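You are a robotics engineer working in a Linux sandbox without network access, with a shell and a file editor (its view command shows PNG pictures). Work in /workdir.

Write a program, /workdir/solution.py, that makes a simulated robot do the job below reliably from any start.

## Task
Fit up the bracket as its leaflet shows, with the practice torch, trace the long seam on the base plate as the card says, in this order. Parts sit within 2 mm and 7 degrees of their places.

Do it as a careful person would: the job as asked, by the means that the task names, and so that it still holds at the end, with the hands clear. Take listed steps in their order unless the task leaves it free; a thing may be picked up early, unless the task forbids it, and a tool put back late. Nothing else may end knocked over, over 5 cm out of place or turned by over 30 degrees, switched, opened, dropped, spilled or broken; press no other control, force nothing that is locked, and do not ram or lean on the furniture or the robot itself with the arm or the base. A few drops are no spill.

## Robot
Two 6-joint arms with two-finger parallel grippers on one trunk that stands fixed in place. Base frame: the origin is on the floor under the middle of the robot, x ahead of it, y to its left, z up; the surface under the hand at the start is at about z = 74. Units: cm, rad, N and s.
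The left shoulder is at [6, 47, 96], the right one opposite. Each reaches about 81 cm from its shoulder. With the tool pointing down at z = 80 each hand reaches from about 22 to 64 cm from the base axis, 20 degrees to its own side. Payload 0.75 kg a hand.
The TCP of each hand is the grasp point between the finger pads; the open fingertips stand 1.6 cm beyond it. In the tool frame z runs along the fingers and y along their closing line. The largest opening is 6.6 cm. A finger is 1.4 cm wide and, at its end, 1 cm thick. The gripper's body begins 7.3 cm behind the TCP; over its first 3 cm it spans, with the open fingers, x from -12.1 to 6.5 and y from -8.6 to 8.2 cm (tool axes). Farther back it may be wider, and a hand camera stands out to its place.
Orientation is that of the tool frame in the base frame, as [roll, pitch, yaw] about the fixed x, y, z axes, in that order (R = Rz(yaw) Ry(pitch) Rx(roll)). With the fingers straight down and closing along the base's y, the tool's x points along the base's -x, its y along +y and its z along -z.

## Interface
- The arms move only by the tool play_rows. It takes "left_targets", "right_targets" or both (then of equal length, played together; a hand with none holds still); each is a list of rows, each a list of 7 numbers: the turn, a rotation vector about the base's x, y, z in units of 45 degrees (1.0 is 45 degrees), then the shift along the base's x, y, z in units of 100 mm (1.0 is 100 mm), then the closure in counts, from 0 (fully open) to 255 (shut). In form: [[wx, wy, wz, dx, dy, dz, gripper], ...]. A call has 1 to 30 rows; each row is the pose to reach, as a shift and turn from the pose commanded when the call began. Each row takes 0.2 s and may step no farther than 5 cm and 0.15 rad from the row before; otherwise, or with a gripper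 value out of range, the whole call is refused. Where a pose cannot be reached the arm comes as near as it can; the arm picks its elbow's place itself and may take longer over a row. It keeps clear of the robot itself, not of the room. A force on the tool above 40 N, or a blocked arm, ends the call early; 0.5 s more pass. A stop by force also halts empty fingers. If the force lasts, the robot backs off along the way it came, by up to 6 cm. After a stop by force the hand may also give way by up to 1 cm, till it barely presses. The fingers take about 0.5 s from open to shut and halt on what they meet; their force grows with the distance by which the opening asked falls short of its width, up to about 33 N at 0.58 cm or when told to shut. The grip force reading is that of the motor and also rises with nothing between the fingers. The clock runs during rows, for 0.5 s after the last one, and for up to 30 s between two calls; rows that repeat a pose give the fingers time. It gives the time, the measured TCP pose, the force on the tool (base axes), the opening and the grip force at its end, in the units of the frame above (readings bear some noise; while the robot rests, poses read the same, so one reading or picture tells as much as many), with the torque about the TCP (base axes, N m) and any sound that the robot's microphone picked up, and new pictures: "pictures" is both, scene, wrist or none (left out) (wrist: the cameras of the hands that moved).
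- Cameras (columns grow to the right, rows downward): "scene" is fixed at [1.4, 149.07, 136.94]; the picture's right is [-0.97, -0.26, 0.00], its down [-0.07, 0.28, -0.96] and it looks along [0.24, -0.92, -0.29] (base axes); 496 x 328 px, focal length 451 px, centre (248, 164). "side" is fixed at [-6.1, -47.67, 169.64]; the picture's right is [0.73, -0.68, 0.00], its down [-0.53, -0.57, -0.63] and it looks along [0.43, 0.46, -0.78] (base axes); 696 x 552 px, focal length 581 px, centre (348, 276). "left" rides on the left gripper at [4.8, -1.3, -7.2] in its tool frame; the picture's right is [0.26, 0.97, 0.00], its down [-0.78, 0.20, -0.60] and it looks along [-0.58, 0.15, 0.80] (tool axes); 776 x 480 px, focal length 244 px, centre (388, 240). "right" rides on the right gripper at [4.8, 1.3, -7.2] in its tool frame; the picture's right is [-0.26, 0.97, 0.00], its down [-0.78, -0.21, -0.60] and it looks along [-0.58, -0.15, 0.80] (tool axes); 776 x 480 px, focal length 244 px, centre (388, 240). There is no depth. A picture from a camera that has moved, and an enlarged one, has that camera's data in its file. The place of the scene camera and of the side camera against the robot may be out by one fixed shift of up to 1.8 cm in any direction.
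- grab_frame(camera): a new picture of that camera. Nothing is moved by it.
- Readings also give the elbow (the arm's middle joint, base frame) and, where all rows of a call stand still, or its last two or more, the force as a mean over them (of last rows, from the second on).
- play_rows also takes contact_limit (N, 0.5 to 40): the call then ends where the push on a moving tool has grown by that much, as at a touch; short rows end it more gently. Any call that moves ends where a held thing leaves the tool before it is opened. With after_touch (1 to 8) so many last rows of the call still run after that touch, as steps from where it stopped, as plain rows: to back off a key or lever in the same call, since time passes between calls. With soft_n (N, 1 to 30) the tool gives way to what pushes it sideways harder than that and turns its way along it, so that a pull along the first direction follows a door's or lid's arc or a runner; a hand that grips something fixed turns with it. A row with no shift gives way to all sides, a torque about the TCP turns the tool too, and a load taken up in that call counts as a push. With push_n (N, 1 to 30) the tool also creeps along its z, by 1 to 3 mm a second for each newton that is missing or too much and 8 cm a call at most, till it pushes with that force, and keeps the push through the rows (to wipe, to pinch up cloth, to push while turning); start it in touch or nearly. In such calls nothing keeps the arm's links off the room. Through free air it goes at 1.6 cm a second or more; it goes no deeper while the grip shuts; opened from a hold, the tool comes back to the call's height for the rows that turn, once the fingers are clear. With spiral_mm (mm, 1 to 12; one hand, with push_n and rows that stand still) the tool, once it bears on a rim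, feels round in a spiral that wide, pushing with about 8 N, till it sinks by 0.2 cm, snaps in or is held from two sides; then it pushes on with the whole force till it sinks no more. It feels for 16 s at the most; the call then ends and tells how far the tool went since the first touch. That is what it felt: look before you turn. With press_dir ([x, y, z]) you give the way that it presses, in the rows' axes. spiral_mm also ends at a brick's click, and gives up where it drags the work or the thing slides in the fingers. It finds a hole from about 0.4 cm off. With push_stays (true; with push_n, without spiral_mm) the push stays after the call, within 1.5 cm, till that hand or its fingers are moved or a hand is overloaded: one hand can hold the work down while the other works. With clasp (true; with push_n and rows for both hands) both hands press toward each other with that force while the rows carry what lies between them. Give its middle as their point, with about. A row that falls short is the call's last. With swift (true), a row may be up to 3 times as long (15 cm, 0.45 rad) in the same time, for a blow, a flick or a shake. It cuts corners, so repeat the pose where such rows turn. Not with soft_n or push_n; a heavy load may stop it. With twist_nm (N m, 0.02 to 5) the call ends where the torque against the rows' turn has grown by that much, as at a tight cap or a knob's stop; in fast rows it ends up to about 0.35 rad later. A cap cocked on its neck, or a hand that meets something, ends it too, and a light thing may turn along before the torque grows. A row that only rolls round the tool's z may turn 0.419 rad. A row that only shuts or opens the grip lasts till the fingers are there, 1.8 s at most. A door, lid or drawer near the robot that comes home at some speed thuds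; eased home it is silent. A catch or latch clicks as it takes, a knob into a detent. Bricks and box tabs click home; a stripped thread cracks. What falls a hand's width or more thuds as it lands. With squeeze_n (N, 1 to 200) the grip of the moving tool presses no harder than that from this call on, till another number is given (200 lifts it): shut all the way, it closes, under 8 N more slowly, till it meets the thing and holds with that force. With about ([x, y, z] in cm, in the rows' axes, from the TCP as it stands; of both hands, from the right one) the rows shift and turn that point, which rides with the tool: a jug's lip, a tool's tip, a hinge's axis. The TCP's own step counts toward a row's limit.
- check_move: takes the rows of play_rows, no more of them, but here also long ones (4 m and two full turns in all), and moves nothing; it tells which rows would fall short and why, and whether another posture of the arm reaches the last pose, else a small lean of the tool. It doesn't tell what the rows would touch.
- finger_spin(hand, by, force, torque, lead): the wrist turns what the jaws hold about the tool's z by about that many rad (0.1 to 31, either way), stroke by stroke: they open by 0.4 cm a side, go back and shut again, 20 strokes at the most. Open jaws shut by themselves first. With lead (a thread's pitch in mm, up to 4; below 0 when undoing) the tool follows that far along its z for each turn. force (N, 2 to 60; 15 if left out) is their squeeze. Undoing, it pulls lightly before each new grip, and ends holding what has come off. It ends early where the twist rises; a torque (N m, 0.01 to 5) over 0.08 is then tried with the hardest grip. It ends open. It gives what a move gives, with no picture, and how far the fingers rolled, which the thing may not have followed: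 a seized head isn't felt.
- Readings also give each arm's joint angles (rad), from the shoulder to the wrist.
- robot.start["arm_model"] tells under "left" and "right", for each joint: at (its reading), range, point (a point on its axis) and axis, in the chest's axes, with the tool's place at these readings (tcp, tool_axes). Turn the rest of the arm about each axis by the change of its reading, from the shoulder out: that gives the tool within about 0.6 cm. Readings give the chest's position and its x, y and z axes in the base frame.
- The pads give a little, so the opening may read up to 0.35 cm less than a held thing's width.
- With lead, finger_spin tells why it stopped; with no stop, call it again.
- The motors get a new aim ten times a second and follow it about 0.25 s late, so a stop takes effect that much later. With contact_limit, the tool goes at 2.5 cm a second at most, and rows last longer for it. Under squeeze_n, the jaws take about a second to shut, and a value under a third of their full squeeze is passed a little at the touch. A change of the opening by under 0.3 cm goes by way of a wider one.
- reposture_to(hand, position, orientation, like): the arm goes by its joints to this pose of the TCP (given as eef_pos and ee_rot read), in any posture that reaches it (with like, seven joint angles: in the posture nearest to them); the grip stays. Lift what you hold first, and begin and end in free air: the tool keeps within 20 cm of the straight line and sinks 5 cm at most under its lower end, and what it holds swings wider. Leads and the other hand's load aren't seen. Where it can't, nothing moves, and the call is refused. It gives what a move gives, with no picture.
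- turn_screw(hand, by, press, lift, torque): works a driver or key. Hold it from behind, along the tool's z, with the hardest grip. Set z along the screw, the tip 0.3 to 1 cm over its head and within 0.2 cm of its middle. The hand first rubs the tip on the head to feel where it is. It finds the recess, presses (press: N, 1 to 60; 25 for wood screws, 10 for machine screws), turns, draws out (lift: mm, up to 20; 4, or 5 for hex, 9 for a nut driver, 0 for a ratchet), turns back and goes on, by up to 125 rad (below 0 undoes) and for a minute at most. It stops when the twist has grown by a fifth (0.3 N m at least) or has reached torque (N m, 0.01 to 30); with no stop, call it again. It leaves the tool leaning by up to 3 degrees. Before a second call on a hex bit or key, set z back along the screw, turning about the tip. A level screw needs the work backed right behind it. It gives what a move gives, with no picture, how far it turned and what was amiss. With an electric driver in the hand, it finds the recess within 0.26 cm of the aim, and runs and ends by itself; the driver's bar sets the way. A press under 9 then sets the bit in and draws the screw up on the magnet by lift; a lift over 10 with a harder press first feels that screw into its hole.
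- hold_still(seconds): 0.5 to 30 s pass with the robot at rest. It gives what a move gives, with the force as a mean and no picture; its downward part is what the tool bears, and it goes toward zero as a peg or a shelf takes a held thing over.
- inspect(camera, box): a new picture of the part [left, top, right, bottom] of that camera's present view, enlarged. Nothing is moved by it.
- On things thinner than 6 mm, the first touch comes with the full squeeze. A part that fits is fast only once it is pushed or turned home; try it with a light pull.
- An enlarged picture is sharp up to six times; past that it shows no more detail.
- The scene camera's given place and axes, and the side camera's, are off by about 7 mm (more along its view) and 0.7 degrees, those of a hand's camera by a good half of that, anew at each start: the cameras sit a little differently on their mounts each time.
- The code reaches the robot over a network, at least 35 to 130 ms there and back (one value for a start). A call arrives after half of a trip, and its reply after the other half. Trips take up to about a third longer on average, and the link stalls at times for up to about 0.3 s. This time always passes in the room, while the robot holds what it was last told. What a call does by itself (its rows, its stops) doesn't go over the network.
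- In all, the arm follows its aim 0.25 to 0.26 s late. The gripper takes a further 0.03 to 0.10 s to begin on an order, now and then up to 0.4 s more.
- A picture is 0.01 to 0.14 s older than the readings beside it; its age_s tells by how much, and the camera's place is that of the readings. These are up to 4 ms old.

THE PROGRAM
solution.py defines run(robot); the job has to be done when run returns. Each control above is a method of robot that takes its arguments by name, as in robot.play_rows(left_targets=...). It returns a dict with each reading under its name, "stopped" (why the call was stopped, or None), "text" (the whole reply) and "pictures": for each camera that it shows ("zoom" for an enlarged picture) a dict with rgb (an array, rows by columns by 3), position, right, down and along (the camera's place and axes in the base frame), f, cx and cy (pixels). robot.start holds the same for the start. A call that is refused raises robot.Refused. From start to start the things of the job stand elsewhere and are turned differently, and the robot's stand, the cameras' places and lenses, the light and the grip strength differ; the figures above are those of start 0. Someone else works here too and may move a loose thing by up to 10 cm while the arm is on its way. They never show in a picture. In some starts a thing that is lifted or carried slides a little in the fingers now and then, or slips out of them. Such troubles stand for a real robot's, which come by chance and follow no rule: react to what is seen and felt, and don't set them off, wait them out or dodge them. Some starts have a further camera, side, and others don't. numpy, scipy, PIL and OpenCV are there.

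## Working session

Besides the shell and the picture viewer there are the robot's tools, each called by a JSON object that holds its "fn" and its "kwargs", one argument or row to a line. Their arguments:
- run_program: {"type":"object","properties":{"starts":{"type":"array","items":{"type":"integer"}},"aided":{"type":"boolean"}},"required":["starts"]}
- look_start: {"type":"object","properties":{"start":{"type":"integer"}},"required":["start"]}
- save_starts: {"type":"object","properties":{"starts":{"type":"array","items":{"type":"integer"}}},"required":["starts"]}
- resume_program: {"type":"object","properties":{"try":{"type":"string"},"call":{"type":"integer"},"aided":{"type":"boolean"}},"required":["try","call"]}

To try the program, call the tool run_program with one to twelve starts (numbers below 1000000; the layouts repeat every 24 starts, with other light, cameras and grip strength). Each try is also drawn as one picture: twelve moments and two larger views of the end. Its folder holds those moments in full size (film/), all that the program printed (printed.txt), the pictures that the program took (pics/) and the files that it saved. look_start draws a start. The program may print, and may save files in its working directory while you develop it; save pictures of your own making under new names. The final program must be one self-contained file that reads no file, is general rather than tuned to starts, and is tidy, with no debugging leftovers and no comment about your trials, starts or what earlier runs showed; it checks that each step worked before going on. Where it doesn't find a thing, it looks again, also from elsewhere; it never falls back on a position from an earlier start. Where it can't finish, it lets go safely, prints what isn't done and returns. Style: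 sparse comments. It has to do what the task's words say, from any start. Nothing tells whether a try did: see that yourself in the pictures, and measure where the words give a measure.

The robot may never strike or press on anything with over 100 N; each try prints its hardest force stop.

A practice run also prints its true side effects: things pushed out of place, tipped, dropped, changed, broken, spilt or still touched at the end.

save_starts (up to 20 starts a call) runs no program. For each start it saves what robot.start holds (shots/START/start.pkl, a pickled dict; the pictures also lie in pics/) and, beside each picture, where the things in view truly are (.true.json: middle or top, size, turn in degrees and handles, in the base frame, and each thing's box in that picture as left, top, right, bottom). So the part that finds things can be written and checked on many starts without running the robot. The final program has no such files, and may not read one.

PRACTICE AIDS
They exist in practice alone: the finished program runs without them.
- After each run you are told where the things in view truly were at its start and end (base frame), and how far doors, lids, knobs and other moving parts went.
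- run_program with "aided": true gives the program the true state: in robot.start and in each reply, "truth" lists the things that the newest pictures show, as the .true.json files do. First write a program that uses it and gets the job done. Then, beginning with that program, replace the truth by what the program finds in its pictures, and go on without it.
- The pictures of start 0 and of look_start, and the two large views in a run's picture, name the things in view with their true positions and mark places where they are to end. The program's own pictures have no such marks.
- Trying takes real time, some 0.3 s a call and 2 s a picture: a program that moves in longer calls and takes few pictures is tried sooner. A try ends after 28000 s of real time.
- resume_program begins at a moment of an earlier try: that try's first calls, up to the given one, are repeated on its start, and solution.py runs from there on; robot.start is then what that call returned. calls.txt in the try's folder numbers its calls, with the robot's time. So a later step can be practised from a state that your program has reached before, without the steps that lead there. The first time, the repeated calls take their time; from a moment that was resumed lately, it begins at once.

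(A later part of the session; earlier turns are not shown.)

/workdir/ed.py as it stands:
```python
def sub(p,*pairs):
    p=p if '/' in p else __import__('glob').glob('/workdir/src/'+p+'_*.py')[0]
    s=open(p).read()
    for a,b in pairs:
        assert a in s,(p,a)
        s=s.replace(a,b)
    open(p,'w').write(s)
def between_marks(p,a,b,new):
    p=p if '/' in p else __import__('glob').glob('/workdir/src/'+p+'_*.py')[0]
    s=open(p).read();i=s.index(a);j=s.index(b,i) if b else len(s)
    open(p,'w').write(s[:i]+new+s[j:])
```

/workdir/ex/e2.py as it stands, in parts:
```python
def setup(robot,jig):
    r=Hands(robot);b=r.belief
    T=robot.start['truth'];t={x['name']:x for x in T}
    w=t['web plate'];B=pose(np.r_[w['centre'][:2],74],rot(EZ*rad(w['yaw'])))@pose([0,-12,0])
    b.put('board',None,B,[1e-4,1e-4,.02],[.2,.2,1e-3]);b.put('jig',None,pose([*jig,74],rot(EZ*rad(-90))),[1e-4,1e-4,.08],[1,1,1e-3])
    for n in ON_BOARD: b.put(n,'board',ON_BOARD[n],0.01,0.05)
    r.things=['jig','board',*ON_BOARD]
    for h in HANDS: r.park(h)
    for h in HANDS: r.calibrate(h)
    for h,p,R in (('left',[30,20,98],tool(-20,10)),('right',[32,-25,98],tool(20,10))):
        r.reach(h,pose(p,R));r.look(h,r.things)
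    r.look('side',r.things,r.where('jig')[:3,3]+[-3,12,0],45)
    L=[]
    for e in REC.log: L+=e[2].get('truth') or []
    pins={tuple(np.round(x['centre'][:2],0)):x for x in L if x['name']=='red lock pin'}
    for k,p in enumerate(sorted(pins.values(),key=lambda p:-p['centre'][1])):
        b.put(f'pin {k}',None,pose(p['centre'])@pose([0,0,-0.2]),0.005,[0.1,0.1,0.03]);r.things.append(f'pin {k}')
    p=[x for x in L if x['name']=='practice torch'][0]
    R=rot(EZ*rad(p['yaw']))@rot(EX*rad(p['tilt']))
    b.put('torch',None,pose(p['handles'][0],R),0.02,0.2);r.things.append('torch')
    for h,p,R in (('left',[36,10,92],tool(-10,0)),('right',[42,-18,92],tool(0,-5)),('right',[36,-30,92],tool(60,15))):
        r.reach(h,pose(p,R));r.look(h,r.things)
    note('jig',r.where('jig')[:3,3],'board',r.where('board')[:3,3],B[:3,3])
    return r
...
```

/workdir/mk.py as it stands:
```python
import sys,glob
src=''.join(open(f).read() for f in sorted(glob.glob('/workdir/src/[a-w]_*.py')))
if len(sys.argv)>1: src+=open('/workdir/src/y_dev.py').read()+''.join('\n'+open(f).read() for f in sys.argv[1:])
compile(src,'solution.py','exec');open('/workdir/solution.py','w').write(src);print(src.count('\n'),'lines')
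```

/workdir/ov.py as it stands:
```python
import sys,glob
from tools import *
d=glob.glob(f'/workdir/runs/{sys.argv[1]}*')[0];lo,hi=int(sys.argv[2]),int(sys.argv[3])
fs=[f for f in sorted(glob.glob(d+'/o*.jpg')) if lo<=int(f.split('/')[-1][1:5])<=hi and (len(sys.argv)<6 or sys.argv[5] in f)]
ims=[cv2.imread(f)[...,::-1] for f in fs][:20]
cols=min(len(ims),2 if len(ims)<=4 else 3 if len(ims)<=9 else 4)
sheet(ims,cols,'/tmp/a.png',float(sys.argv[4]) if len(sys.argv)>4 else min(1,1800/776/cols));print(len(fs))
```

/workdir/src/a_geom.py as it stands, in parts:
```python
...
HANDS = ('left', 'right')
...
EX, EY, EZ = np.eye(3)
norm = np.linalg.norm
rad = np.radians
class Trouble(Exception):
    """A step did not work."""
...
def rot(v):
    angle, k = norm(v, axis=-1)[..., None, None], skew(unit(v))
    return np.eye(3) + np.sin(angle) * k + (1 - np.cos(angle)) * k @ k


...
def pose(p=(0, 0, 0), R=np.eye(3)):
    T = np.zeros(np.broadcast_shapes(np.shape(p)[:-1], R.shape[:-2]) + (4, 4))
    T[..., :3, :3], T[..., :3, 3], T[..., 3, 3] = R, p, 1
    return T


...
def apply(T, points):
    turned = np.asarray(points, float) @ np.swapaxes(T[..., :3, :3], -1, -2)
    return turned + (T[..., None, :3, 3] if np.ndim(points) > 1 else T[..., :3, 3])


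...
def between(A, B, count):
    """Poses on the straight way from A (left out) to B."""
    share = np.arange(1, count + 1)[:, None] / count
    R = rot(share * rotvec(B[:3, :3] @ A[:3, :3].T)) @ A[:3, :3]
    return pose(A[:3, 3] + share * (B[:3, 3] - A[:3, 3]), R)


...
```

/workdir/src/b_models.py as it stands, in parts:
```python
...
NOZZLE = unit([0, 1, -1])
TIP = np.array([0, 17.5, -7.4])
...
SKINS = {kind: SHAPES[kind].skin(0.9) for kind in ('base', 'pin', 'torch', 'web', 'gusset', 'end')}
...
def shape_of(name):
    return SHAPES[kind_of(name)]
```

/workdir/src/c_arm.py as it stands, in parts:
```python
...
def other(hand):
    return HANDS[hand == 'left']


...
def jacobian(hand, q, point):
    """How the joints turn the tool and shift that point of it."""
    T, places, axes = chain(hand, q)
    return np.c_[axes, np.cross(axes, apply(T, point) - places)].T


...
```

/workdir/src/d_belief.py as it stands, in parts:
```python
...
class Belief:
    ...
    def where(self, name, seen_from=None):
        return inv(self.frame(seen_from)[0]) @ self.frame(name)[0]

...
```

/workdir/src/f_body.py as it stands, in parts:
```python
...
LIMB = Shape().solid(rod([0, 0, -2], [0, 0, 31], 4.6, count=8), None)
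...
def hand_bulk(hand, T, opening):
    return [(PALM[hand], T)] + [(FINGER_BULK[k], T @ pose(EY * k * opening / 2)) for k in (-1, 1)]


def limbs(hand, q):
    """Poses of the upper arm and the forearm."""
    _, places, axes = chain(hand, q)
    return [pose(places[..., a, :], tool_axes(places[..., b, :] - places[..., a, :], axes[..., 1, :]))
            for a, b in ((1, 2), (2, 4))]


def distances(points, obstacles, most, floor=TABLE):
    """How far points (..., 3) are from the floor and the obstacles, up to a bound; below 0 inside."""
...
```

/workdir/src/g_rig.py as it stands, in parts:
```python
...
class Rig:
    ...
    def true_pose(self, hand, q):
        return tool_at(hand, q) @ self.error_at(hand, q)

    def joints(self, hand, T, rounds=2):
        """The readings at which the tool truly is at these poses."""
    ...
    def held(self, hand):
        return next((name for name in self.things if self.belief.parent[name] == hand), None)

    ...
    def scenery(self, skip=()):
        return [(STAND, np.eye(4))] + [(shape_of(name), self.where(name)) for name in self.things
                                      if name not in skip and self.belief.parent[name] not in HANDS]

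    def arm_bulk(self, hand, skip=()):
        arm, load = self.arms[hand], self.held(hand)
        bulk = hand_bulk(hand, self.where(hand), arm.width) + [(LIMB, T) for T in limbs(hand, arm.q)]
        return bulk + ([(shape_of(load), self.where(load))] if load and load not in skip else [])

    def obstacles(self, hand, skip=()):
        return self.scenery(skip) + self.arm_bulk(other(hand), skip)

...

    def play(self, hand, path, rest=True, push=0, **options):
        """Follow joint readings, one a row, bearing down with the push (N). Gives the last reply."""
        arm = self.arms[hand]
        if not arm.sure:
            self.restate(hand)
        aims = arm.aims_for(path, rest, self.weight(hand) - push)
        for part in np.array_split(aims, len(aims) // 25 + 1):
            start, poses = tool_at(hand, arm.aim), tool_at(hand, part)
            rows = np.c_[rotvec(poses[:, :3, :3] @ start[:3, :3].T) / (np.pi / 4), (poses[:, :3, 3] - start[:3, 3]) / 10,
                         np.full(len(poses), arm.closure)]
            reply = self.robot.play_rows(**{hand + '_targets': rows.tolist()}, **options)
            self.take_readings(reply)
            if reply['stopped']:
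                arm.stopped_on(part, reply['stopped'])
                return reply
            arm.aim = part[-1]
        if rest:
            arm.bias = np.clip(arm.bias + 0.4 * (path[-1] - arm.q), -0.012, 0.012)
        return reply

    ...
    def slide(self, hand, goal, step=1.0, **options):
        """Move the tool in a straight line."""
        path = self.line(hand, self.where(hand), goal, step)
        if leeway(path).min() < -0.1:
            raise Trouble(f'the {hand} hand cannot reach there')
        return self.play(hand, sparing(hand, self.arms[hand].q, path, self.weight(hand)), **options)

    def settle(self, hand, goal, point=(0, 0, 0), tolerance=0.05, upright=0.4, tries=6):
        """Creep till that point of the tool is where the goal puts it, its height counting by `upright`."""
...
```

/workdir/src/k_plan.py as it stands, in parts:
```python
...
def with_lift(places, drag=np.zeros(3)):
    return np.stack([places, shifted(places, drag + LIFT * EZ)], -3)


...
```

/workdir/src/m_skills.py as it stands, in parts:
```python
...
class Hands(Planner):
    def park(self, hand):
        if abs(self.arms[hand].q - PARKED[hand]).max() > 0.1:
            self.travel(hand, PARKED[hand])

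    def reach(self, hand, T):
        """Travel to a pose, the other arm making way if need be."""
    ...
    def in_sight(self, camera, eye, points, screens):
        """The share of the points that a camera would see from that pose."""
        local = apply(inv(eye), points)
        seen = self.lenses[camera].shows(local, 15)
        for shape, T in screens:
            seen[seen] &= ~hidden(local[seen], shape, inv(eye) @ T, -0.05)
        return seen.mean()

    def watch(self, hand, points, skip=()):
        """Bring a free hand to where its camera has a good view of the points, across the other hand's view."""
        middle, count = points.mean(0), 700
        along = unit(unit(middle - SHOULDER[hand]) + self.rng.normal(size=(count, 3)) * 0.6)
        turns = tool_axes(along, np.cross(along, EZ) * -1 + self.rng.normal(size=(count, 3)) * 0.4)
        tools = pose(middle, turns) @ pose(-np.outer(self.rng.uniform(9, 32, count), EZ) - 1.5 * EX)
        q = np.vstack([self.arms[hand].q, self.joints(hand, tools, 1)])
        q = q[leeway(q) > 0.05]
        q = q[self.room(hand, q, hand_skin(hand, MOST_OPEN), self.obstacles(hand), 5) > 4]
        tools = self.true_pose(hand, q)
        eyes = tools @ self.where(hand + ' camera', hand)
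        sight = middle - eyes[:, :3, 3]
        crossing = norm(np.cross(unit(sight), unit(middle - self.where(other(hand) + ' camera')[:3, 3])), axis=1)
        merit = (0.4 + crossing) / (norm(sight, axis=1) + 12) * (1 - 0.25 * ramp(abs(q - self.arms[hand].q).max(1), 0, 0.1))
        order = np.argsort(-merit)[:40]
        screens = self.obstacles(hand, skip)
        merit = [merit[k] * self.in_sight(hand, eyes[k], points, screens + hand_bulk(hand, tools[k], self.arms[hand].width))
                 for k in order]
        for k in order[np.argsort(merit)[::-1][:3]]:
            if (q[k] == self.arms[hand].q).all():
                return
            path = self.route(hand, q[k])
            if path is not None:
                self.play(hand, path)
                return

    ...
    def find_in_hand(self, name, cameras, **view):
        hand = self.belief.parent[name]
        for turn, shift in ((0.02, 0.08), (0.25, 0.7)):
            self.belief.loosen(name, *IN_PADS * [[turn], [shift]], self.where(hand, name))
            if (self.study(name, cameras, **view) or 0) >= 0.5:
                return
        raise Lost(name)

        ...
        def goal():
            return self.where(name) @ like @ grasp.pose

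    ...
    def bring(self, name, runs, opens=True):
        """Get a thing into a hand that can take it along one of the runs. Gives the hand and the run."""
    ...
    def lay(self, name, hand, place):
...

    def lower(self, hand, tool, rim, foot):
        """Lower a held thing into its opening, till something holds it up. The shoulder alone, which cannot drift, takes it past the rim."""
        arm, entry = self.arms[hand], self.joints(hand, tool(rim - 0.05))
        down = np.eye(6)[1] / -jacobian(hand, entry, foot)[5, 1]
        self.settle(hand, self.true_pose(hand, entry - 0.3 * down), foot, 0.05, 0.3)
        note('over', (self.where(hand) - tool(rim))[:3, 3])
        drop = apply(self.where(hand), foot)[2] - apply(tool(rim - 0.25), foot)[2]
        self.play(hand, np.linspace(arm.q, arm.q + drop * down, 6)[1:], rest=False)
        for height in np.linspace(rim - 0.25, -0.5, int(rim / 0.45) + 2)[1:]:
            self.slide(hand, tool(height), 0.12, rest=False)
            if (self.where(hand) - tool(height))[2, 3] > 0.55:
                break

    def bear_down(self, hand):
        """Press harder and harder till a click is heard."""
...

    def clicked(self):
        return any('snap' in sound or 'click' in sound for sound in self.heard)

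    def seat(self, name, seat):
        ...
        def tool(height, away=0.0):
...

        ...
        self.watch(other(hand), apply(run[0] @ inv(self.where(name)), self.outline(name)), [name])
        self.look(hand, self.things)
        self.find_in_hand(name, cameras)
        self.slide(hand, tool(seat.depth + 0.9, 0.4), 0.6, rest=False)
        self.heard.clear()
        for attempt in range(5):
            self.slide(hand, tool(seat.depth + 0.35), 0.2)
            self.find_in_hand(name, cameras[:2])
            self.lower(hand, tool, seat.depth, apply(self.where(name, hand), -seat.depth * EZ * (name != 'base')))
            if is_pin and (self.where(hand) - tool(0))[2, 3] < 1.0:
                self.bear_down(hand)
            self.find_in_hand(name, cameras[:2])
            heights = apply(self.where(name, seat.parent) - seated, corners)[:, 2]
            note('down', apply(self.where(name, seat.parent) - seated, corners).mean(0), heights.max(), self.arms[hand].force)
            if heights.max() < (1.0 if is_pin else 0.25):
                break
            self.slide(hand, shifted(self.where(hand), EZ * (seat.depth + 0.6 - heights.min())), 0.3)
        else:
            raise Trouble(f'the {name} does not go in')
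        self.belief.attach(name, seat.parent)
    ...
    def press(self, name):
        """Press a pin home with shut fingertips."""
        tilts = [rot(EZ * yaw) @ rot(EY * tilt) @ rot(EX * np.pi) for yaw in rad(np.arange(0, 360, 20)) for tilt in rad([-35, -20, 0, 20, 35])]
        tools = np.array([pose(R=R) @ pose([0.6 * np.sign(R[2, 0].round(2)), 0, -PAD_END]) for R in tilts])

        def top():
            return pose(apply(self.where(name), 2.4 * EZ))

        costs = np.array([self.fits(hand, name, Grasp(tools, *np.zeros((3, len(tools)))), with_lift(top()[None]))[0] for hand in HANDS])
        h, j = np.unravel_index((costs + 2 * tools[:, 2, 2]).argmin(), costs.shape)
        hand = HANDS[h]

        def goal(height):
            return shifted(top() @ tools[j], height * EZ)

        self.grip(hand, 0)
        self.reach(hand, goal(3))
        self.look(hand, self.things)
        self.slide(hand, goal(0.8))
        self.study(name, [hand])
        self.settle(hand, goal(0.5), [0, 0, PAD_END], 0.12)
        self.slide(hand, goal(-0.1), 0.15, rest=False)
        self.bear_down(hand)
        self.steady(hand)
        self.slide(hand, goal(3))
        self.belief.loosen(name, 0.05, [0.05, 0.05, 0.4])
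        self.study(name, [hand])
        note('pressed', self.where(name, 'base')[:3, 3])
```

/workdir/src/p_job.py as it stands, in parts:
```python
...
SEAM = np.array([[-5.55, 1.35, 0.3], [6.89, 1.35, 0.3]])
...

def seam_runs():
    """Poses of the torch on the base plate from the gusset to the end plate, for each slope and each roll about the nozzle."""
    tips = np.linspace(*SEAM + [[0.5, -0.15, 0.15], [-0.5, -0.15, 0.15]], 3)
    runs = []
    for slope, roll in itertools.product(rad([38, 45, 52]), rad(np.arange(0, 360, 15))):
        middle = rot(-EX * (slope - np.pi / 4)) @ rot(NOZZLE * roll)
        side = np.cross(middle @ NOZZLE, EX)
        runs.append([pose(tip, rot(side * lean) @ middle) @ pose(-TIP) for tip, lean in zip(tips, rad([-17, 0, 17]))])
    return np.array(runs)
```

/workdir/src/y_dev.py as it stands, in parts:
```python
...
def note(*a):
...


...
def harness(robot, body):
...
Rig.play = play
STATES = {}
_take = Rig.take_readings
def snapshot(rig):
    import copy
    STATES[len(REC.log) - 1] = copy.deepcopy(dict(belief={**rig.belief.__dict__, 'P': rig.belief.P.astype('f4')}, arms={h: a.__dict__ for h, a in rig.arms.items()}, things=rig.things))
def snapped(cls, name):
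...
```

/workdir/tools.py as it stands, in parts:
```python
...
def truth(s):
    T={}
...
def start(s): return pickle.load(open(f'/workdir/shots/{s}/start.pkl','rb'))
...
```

```bash
cd /workdir; grep -v " see \|  play\|travel\|grip\|watch" runs/021*/trace.txt | sed -n '12,215p' | cut -c1-130
```

```text
[40] settle right left 0.051 
[45] slide left miss [ 0.07  0.07 -0.38] F[-0.1  0.8 -0.8]  
[47] plan base 0.4 finish right w5.8 cinf z[-0.71  0.   -0.7 ] p[ 2.56 -0.    0.59] 
[57] slide right miss [0.08 0.   0.23] F[ 0.8 -0.6 -4.1]  
[58] slide right miss [0.05 0.03 0.2 ] F[-0.2  0.  -5.8]  
[64] settle right left 0.043 
[64] over [0.05 0.05 0.31]
[66] slide right miss [0.09 0.05 0.41] F[-9.8 -4.8  1.8]  
[67] slide right miss [0.11 0.08 0.79] F[-14.5  -8.5   8.7]  
[69] down [-0.07  0.06  0.35] 0.41703411241330485 [-14.5  -8.5   8.7]
[70] slide right miss [-0.06 -0.03  0.05] F[ 0.6 -0.2 -5.9]  
[71] slide right miss [ 0.11 -0.11  0.04] F[ 0.  -0.4 -6.4]  
[77] settle right left 0.042 
[77] over [0.08 0.04 0.35]
[79] slide right miss [0.03 0.06 0.03] F[-4.6 -0.9 -1.8]  
[80] slide right miss [0.07 0.07 0.54] F[-12.1  -6.    6.1]  
[82] down [-0.07  0.04  0.02] 0.05908238756616288 [-12.1  -6.    6.1]
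[85] slide right miss [-0.01  0.02 -0.4 ] F[ 1.5  1.1 -0.6]  
[87] seated [ 0.01 -0.    0.   -0.02  0.08 -0.01]
[87] plan pin 1 1.9 pick right w1.8 c1.5 z[-0.71  0.   -0.71] p[0.78 0.   2.28] (1.9s)
[94] slide right miss [-0.09 -0.05 -0.29] F[-1.7 -1.2 -0.9]  
[96] settle right left 0.083 
[97] slide right miss [ 0.06 -0.06 -0.21] F[-0.4 -1.5 -0.6]  
[99] settle right left 0.033 
[101] slide right miss [0.04 0.   0.13] F[-0.5 -0.2 -1.1]  
[102] plan pin 1 0.0 finish right w1.6 cinf z[-0.69 -0.   -0.72] p[0.81 0.   2.34] (1.1s)
[110] slide right miss [-0.09  0.03 -0.13] F[-1.2  0.3  0.4]  
[111] slide right miss [-0.08 -0.04 -0.18] F[ 1.5 -0.5  0.3]  
[117] settle right left 0.049 
[117] over [0.15 0.   0.25]
[119] slide right miss [-0.04  0.02  0.11] F[-1.3 -1.9  4.2]  
[120] slide right miss [-0.05 -0.01  0.09] F[-0.6 -0.5  3. ]  
[121] slide right miss [-0.04  0.    0.28] F[-3.2 -2.4  8.1]  
[122] slide right miss [-0.01 -0.01  0.6 ] F[-5.6 -3.2 10.3]  
[123] push 4 [ 0.   -0.01 -0.05] [-7.7 -1.3 11.4]
[124] SOUND heard: snap
[124] push 8 [-0.02 -0.03 -0.47] [-2.5  0.6 10.8]
[126] down [ 0.04 -0.06  0.08] 0.08133720058029531 [-2.5  0.6 10.8]
[129] slide right miss [ 0.07 -0.17  0.11] F[ 1.3  1.1 -0.1]  
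[131] seated [-0.01  0.01  0.02  0.03 -0.07  0.07]
[131] plan pin 0 3.7 pick left w1.8 c1.5 z[ 0.71  0.   -0.71] p[-0.78  0.    2.28] (1.1s)
[136] slide left miss [-0.05 -0.03 -0.07] F[-1.  -0.3 -0.2]  
[137] settle left left 0.078 
[138] slide left miss [-0.09 -0.02 -0.  ] F[-1.9  0.9  0.3]  
[138] settle left left 0.088 
[140] slide left miss [ 0.08 -0.    0.06] F[ 0.1 -0.1 -1.1]  
[141] plan pin 0 1.6 finish left w1.6 cinf z[ 0.72 -0.   -0.69] p[-0.86 -0.02  2.31] 
[150] slide left miss [-0.02  0.06 -0.03] F[-5.8  5.8  1.3]  
[151] slide left miss [-0.06  0.11 -0.35] F[ 4.5 -5.1 -0.4]  
[159] settle left left 0.043 
[159] over [-0.01 -0.04  0.36]
[161] slide left miss [-0.07 -0.07  0.2 ] F[-7.8  9.1  2.7]  
[162] slide left miss [ 0.07 -0.14  0.49] F[-3.7  3.9  3.2]  
[163] slide left miss [ 0.07 -0.16  0.55] F[-1.3  1.1  4.2]  
[164] push 4 [-0.   -0.02 -0.17] [-5.7  7.7  7.2]
[165] push 8 [ 0.01  0.01 -0.39] [-0.2  0.3 11.4]
[166] SOUND heard: snap
[166] push 12 [-0.14  0.17 -0.89] [ 1.3 -1.1 14.2]
[168] down [-0.   -0.07  0.05] 0.054982367624490644 [ 1.3 -1.1 14.2]
[171] slide left miss [ 0.07 -0.02 -0.06] F[ 0.2 -1.3 -2.4]  
[173] seated [-0.01 -0.    0.   -0.03 -0.07  0.05]
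[173] plan web 5.8 pick left w0.5 c1.7 z[ 0.71  0.   -0.71] p[-2.58  0.    5.48] (4.0s)
[178] slide left miss [0.07 0.02 0.01] F[ 0.7 -0.2 -0.3]  
[179] settle left left 0.070 
[180] slide left miss [-0.12 -0.1   0.  ] F[ 1.2 -1.2 -0.1]  
[184] settle left left 0.059 
[186] slide left miss [0.06 0.03 0.32] F[ 3.6 -1.5 -3.4]  
[187] plan web 3.4 pass right w0.5 c1.4 z[-0.5   0.   -0.87] p[1.31 0.   5.17] (2.5s)
[196] slide right miss [-0.12  0.06 -0.04] F[1.8 2.2 0.6]  
[198] settle right left 0.147 
[199] slide right miss [-0.02  0.05 -0.  ] F[-1.5 -0.8 -1.3]  
[199] settle right left 0.068 
[204] slide left miss [-0.1  -0.07 -0.41] F[-0.2 -0.9 -0.7]  
[206] plan web 0.0 finish right w0.5 cinf z[-0.5   0.   -0.87] p[ 1.14 -0.01  5.03] 
[216] slide right miss [0.12 0.1  0.32] F[-1.9 -1.8 -1.2]  
[217] slide right miss [-0.02 -0.08 -0.01] F[ 3.5 -0.1 -4.2]  
[220] settle right left 0.047 
[220] over [0.05 0.04 0.31]
[222] slide right miss [0.06 0.03 0.12] F[ 0.4 -0.1 -1.6]  
[223] slide right miss [0.09 0.04 0.51] F[-0.4 -3.3 12.9]  
[225] down [-0.05  0.06 -0.  ] 0.022414837377437696 [-0.4 -3.3 12.9]
[228] slide right miss [-0.   -0.05 -0.12] F[ 3.4  0.  -0.3]  
[230] seated [-0.01  0.    0.   -0.05  0.03  0.01]
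[230] plan gusset 4.7 pick left w0.5 c1.1 z[-0.  0. -1.] p[1.05 0.   4.45] (6.7s)
[236] slide left miss [-0.07  0.08 -0.09] F[-3.1  1.4 -1.1]  
[237] settle left left 0.094 
[238] slide left miss [-0.07  0.03 -0.16] F[ 0.1 -0.5 -0.5]  
[240] settle left left 0.099 
[242] slide left miss [-0.06  0.05  0.06] F[-0.7  0.4 -1.4]  
[243] plan gusset 3.5 pass right w0.5 c1.4 z[ 0.87  0.   -0.5 ] p[-1.54  0.    2.1 ] (7.2s)
[252] slide right miss [-0.11  0.12  0.19] F[-0.9 -1.5 -0.9]  
[254] settle right left 0.147 
[255] slide right miss [-0.13  0.06  0.02] F[-0.5  0.2 -0.5]  
[256] settle right left 0.093 
[261] slide left miss [-0.04 -0.11 -0.04] F[ 0.  -2.2 -0.6]  
[263] plan gusset 0.0 finish right w0.4 cinf z[ 0.86 -0.   -0.5 ] p[-1.78 -0.    2.01] 
[274] slide right miss [-0.08 -0.11 -0.18] F[-2.2 -2.9  1.6]  
[275] slide right miss [-0.03 -0.04 -0.07] F[-1.  -0.5  0. ]  
[283] settle right left 0.087 
[283] over [ 0.04 -0.01  0.19]
[285] slide right miss [0.09 0.02 0.12] F[-2.4 -2.7  3.3]  
[286] slide right miss [0.09 0.07 0.52] F[-7.1 -5.  10.2]  
[288] down [-0.04  0.08  0.05] 0.06999722185033898 [-7.1 -5.  10.2]
[291] slide right miss [-0.06 -0.01 -0.12] F[ 0.9 -1.  -0.4]  
[293] seated [-0.01 -0.01 -0.02  0.09 -0.02  0.04]
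[293] plan end 3.1 pick right w5.2 c2.6 z[ 0.    0.71 -0.71] p[ 0.   -0.68  3.58] 
[299] slide right miss [-0.17  0.    0.17] F[0.4 0.6 0.2]  
[301] settle right left 0.098 
[302] slide right miss [ 0.   -0.08 -0.19] F[ 0.6  0.1 -1.1]  
[303] settle right left 0.095 
[305] slide right miss [0.07 0.05 0.1 ] F[-0.1  1.  -1.1]  
[306] plan end 0.0 finish right w5.2 cinf z[-0.    0.72 -0.7 ] p[ 0.02 -0.62  3.55] 
[314] slide right miss [-0.04 -0.    0.05] F[-2.2 -0.7  1.1]  
[315] slide right miss [-0.12  0.01 -0.11] F[-2.2  0.  -2.3]  
[318] settle right left 0.046 
[318] over [0.05 0.05 0.33]
[320] slide right miss [0.03 0.02 0.08] F[-6.3 -0.6  2.4]  
[321] slide right miss [0.07 0.02 0.49] F[-10.7  -4.8   9.2]  
[323] down [-0.06  0.05  0.  ] 0.016625519285355245 [-10.7  -4.8   9.2]
[326] slide right miss [ 0.18 -0.03 -0.07] F[ 4.   0.1 -0.1]  
[328] seated [ 0.    0.   -0.    0.03  0.09  0.01]
[328] cpu 95
```

```bash
cd /workdir; python3 - <<'E'
from ed import *
between_marks('m','    def lower(self','    def clicked','''    def enter(self, hand, tool, rim, foot):
        """Take a held thing's foot past the rim of its opening: by the shoulder alone, so that it cannot drift."""
        arm, entry = self.arms[hand], self.joints(hand, tool(rim - 0.05))
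        down = np.eye(6)[1] / -jacobian(hand, entry, foot)[5, 1]
        self.settle(hand, self.true_pose(hand, entry - 0.3 * down), foot, 0.05, 0.3)
        note('over', (self.where(hand) - tool(rim))[:3, 3])
        drop = apply(self.where(hand) - tool(rim - 0.25), foot)[2]
        self.play(hand, np.linspace(arm.q, arm.q + drop * down, 6)[1:], rest=False)

    def sink(self, hand, tool, clicks=False):
        """Go on down to height 0, pressing a little where it sticks, and harder where a click is due."""
        def height():
            return (self.where(hand) - tool(0))[2, 3]

        push = 0
        for _ in range(16):
            before = height()
            self.slide(hand, tool(max(before - 0.35, -0.2)), 0.12, rest=False, push=push)
            note('sink', push, round(height(), 2), self.arms[hand].force)
            if before - height() < 0.12:
                push += 4
            if self.clicked() or push > (20 if clicks and height() < 1 else 8 if height() > 0.15 else 0):
                return

''')
sub('m',("""            self.lower(hand, tool, seat.depth, apply(self.where(name, hand), -seat.depth * EZ * (name != 'base')))
            if is_pin and (self.where(hand) - tool(0))[2, 3] < 1.0:
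                self.bear_down(hand)
""","""            self.enter(hand, tool, seat.depth, apply(self.where(name, hand), -seat.depth * EZ * (name != 'base')))
            self.sink(hand, tool, is_pin)
"""),("""        self.slide(hand, goal(-0.1), 0.15, rest=False)
        self.bear_down(hand)
""","""        self.sink(hand, lambda height: goal(height - 0.5), True)
"""))
E
python3 ov.py 021 17 20 1.1
```

```text
2
```

View /tmp/a.png

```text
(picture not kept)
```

```bash
cd /workdir; cat dims.py; cat tools.py; cat /tmp/l.py; python3 -c "
import json;print(json.dumps(json.load(open('shots/22/pics/000_side.true.json')),indent=0)[:3000].replace('\n',' '))"
```

```text
"""refine numeric literals of a shape's source from fitted pictures"""
from dv import *
import re,dv
from scipy.spatial import cKDTree
def refine(expr,src,lits,obs,iters=3,prior=0.3,win=0.25):
    """src: python source with the literals; expr builds shape (or list of shapes); obs: list of [picture,T,blockers,(k)]"""
    val=np.array([float(l) for l in lits])
    def build(v):
        m=dict(zip(lits,v));t=re.sub(r'(?<![\w.])\d+\.?\d*',lambda x:repr(float(m[x.group()])) if x.group() in m else x.group(),src)
        g=dict(vars(dv));exec(t,g);return eval(expr,g)
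    v0=val.copy()
    for it in range(iters):
        S=build(val);D=[]
        feat=lambda m:np.c_[m[:,:3],abs(m[:,3:6])*2,(m[:,6:9]+m[:,9:12])*2]
        for k in range(len(val)):
            v=val.copy();v[k]+=0.02;m=build(v).marks;D.append((cKDTree(feat(m)),m))
        A=np.eye(len(val))/prior**2;bv=A@(v0-val);sh=[]
        for o in obs:
            p,T,bl=o[:3];m=edges_in_view(p,S,T,bl,600)
            if len(m)<30: continue
            uv,ac,dep,sl=project_edges(p,m,T);px=p.f/dep
            w0=np.maximum(win*px/(1+it)**1.3,1.2)
            pk,off=edge_peaks(p,m,uv,ac,1,int(w0.max()*2)+3)
            vt=pk*np.exp(-.5*(off/w0[:,None])**2);b=vt.argmax(1);r=np.arange(len(m));w=vt[r,b]/(0.4**2+(0.02*px)**2)*0.1;d=off[r,b];sh.append(vt.max(1).mean())
            G=[]
            for tr,mm in D:
                dd=mm[tr.query(feat(m))[1],:3]-m[:,:3];dd-=m[:,3:6]*(dd*m[:,3:6]).sum(1)[:,None];dd[norm(dd,axis=1)>0.06]=0
                G.append((dd*sl[:,3:]).sum(1)/0.02)
            G=np.array(G).T
            Pi=np.linalg.inv(sl.T@(sl*w[:,None])+np.diag([1e4]*3+[25]*3));C=sl.T@(G*w[:,None]);e=sl.T@(w*d)
            A+=G.T@(G*w[:,None])-C.T@Pi@C;bv+=G.T@(w*d)-C.T@Pi@e
            o.append((Pi,C,e))
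        dx=np.linalg.solve(A,bv);val=val+dx
        for o in obs:
            if len(o)>3: Pi,C,e=o.pop();o[1]=o[1]@nudge(Pi@(e-C@dx))
    print(expr,'share %.2f'%np.mean(sh),'; '.join(f'{l}->{v:.3f}({s*10:.2f})' for l,v,s in zip(lits,val,np.sqrt(np.diag(np.linalg.inv(A))))))
    return build(val)
import json,pickle,glob,numpy as np,cv2
def truth(s):
    T={}
    out=[]
    for f in sorted(glob.glob(f'/workdir/shots/{s}/pics/*.true.json')):
        for t in json.load(open(f))['things']:
            key=(t['name'],tuple(t['centre']))
            if key not in T:
                T[key]=t; out.append(t)
    return out
def start(s): return pickle.load(open(f'/workdir/shots/{s}/start.pkl','rb'))
def sheet(ims,cols,name,scale=1,labels=None):
    h=max(i.shape[0] for i in ims);w=max(i.shape[1] for i in ims)
    rows=(len(ims)+cols-1)//cols
    S=np.zeros((rows*h,cols*w,3),np.uint8)
    for k,i in enumerate(ims):
        i=np.ascontiguousarray(i)
        if labels: cv2.putText(i,str(labels[k]),(5,25),0,0.8,(255,255,0),2)
        S[k//cols*h:k//cols*h+i.shape[0],k%cols*w:k%cols*w+i.shape[1]]=i
    if scale!=1: S=cv2.resize(S,None,fx=scale,fy=scale,interpolation=cv2.INTER_AREA if scale<1 else cv2.INTER_CUBIC)
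    cv2.imwrite(name,S[...,::-1])
import sys;sys.path.insert(0,'/workdir')
from tools import *
ab={'base plate':'B','web plate':'W','small gusset':'G','end plate':'E','red lock pin':'p','practice torch':'T','cream parts board':'bd','torch run card':'card'}
for s in range(24):
    o=[]
    for t in truth(s):
        n=ab.get(t['name'],t['name'][:9])
        if n in('G','E','W'):continue
        c=t['centre']
        if n=='T':c=t['handles'][0]
        o.append(f"{n}({c[0]:.0f},{c[1]:.0f},{c[2]:.1f} y{t.get('yaw',999):.0f}"+(f" t{t['tilt']}" if t.get('tilt') else '')+')')
    print(s,' '.join(o))
{ "time_s": 0.0, "things": [ { "name": "base plate", "centre": [ 32.3, 12.1, 76.7 ], "size": [ 22.0, 5.8, 0.6 ], "yaw": -96.0, "tilt": 0, "foot_top_z": [ 76.4, 77.0 ], "box": [ 244, 218, 281, 278 ] }, { "name": "web plate", "centre": [ 53.6, 9.8, 77.9 ], "size": [ 14.4, 0.5, 6.6 ], "yaw": -96.0, "tilt": 0, "foot_top_z": [ 74.6, 81.2 ], "box": [ 359, 202, 374, 262 ] }, { "name": "small gusset", "centre": [ 43.6, 14.1, 77.5 ], "size": [ 3.7, 0.5, 5.7 ], "yaw": -6.0, "tilt": 0, "foot_top_z": [ 74.6, 80.4 ], "box": [ 305, 217, 321, 241 ] }, { "name": "end plate", "centre": [ 43.3, 7.7, 78.2 ], "size": [ 5.2, 0.5, 7.2 ], "yaw": -6.0, "tilt": 0, "foot_top_z": [ 74.6, 81.8 ], "box": [ 307, 226, 333, 257 ] }, { "name": "red lock pin", "centre": [ 47.9, 3.8, 77.4 ], "size": [ 1.8, 1.8, 4.4 ], "yaw": 18.0, "tilt": 0, "foot_top_z": [ 75.2, 79.6 ], "box": [ 342, 241, 351, 263 ] }, { "name": "red lock pin", "centre": [ 62.3, 17.7, 76.2 ], "size": [ 1.8, 1.8, 4.4 ], "yaw": -176.0, "tilt": 0, "foot_top_z": [ 74.0, 78.4 ], "box": [ 390, 206, 398, 226 ] }, { "name": "practice torch", "centre": [ 36.4, -21.9, 75.5 ], "size": [ 3.0, 26.1, 8.9 ], "yaw": 152.0, "tilt": 13, "foot_top_z": [ 68.3, 82.7 ],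 "handles": [ [ 38.6, -17.8, 77.2 ] ], "box": [ 298, 300, 345, 409 ] }, { "name": "cream parts board", "centre": [ 41.7, 11.0, 75.7 ], "size": [ 24.0, 29.0, 3.4 ], "yaw": -96.0, "tilt": 0, "foot_top_z": [ 74.0, 77.4 ], "box": [ 235, 215, 390, 292 ] }, { "name": "torch run card", "centre": [ 70.7, -40.8, 87.3 ], "size": [ 30.0, 19.3, 26.5 ], "yaw": -90.0, "tilt": 0, "foot_top_z": [ 74.0, 100.5 ], "box": [ 467, 198, 691, 473 ] } ] }
```

```bash
cd /workdir; tail -3 runs/021*/calls.txt | cut -c1-200; python3 - <<'E'
from ed import *
between_marks('p','def seam_runs','','''def seam_runs():
    """Poses of the torch on the base plate from the gusset to the end plate, for each slope and each roll about the nozzle."""
    tips = np.linspace(*SEAM + [[0.35, -0.16, 0.16], [-0.35, -0.16, 0.16]], 3)
    runs = []
    for slope, roll in itertools.product(rad([40, 45, 50]), rad(np.arange(0, 360, 15))):
        middle = rot(-EX * (slope - np.pi / 4)) @ rot(NOZZLE * roll)
        side = np.cross(middle @ NOZZLE, EX)
        runs.append([pose(tip, rot(side * lean) @ middle) @ pose(-TIP) for tip, lean in zip(tips, rad([-21, 0, 21]))])
    return np.array(runs)


class Job(Hands):
    def clear_seam_runs(self):
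        runs = self.where('base') @ seam_runs()
        body = SKINS['torch'][norm(SKINS['torch'] - TIP, axis=1) > 7]
        return runs[distances(apply(runs, body), self.scenery(['torch']), 2).min((1, 2)) > 1.2]

    def trace(self):
        hand, run = self.bring('torch', self.clear_seam_runs, False)
        first, last = (self.where(None, 'base') @ T @ pose(TIP) for T in run[::2])
        tips = np.concatenate([[first], between(first, last, 72)])
        cameras = [hand, other(hand), 'side']

        def tool(tip, standoff=0.0):
            return self.where('base') @ tip @ pose(-TIP - standoff * NOZZLE) @ self.where(hand, 'torch')

        def look():
            self.find_in_hand('torch', cameras, point=apply(self.where('torch'), TIP - 2 * NOZZLE), span=12)
            note('tip', apply(self.where('torch', 'base'), TIP))
            return apply(self.where('torch', 'base'), TIP)

        self.reach(hand, tool(first, 5))
        sweep = [part for q in self.joints(hand, tool(tips[::18])) for part in self.arm_bulk(hand, q=q)]
        self.watch(other(hand), apply(self.where('base'), tips[::8, :3, 3]), ['torch'], sweep)
        self.look(hand, self.things)
        self.look(other(hand), self.things)
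        for attempt in range(3):
            for standoff in (2.0, 0.8):
                look()
                self.slide(hand, tool(first, standoff), 0.25)
            look()
            point = apply(self.where('torch', hand), TIP)
            self.settle(hand, tool(first, 0.4), point, 0.1, 1)
            self.slide(hand, tool(first), 0.1)
            self.settle(hand, tool(first), point, 0.1, 1)
            misses = [look()[1:] - SEAM[0, 1:]]
            for part in np.split(tips[1:], 4):
                self.play(hand, self.joints(hand, tool(part)), rest=False, learn=True)
                misses.append(look()[1:] - SEAM[0, 1:])
            self.slide(hand, tool(last, 4), 0.2)
            note('misses', norm(misses, axis=1))
            if norm(misses, axis=1).max() < 0.42:
                return
            self.play(hand, self.joints(hand, tool(tips[::-3], 4)))
        raise Trouble('the tip strayed from the seam')

    def put_down(self, name, places):
        hand, run = self.bring(name, lambda: with_lift(places))
        self.lay(name, hand, run[0])
''')
sub('g',("push=0, **options):","push=0, learn=False, **options):"),("        if rest:\n            arm.bias","        if rest or learn:\n            arm.bias"))
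between_marks('g','    def arm_bulk','    def obstacles','''    def arm_bulk(self, hand, skip=(), q=None):
        arm, load = self.arms[hand], self.held(hand)
        T, q = (self.where(hand), arm.q) if q is None else (self.true_pose(hand, q), q)
        bulk = hand_bulk(hand, T, arm.width) + [(LIMB, part) for part in limbs(hand, q)]
        return bulk + ([(shape_of(load), T @ self.where(load, hand))] if load and load not in skip else [])

''')
sub('m',("def watch(self, hand, points, skip=()):","def watch(self, hand, points, skip=(), sweep=()):"),
("self.obstacles(hand), 5) > 4]","self.obstacles(hand) + list(sweep), 5) > 4]"),
("""        screens = self.obstacles(hand, skip)
        merit = [merit[k] * self.in_sight(hand, eyes[k], points, screens + hand_bulk""","""        screens = self.obstacles(hand, skip)
        merit = [merit[k] * self.in_sight(hand, eyes[k], points, screens + hand_bulk"""))
sub('/workdir/src/y_dev.py',("STATES = {}","""def resumed(robot, run, call):
    import glob
    d = glob.glob(f'/workdir/runs/{run}*')[0]; L = pickle.load(open(d + '/log.pkl', 'rb')); S = pickle.load(open(d + '/states.pkl', 'rb'))
    robot.start = dict(L[0][2]); robot.start['pictures'] = {k: {**v, 'rgb': cv2.imdecode(v['rgb'], 1)} for k, v in robot.start['pictures'].items()}
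    robot.log[:] = L[:call + 1]
    r = Job(robot); s = S[call]
    r.belief.__dict__.update(s['belief']); r.belief.P = r.belief.P.astype(float); r.things = s['things']
    for h in HANDS: r.arms[h].__dict__.update(s['arms'][h])
    r.__dict__.update(s.get('rest', {}))
    return r


STATES = {}"""),("things=rig.things))","things=rig.things, rest={k: v for k, v in rig.__dict__.items() if k not in ('robot', 'belief', 'arms', 'where', 'lenses', 'things', 'rng')}))"))
sub('/workdir/ex/e2.py',("r=Hands(robot)","r=Job(robot)"))
E
cat > ex/e4.py <<'E'
def body(robot):
    r=resumed(robot,'021',328)
    home=r.where('torch')
    r.trace()
    r.put_down('torch',home[None])
    for h in HANDS: r.park(h)
def run(robot): harness(robot,body)
E
python3 mk.py ex/e4.py
```

```text
326 651.6 s play_rows
327 651.7 s inspect
328 652.9 s inspect
1796 lines
```

{"fn": "resume_program", "kwargs": {
  "try": "runs/021_start22",
  "call": 328,
  "aided": true
}}

```text
start 22: the program ran to its end; ended at 807 s after 67 calls; force stops 0; side effects: none; picture: runs/022_start22/film.png
truly, at the start (base frame, cm): base plate middle [32.3, 12.1, 76.7], turned -96.0 degrees; web plate middle [53.6, 9.8, 77.9], turned -96.0 degrees; small gusset middle [43.6, 14.1, 77.5], turned -6.0 degrees; end plate middle [43.3, 7.7, 78.2], turned -6.0 degrees; red lock pin middle [47.9, 3.8, 77.4], turned 18.0 degrees; red lock pin middle [62.3, 17.7, 76.2], turned -176.0 degrees; practice torch middle [36.4, -21.9, 75.5], turned 152.0 degrees; cream parts board middle [41.7, 11.0, 75.7], turned -96.0 degrees; torch run card middle [70.7, -40.8, 87.3], turned -90.0 degrees
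truly, at the end (base frame, cm): base plate middle [51.7, -19.0, 77.1], turned -90.0 degrees; web plate middle [53.2, -18.6, 80.1], turned -90.0 degrees; small gusset middle [51.1, -13.1, 79.7], turned 0.0 degrees; end plate middle [52.2, -26.0, 81.0], turned 0.0 degrees; red lock pin middle [51.6, -28.7, 77.6], turned 29.0 degrees; red lock pin middle [51.6, -9.3, 77.6], turned -170.0 degrees; practice torch middle [36.8, -22.4, 75.5], turned 154.0 degrees
truly, parts that move: teal mailer left inner wall turns from 90 (shut) to 0 (open) degrees: -0 at the start, -0 to -0 on the way, -0 at the end; teal mailer left wall top turns from 90 (shut) to 0 (open) degrees: -0 at the start, -0 to -0 on the way, -0 at the end; teal mailer left back ear turns from 90 (shut) to 0 (open) degrees: 0 at the start, 0 to 0 on the way, 0 at the end
```

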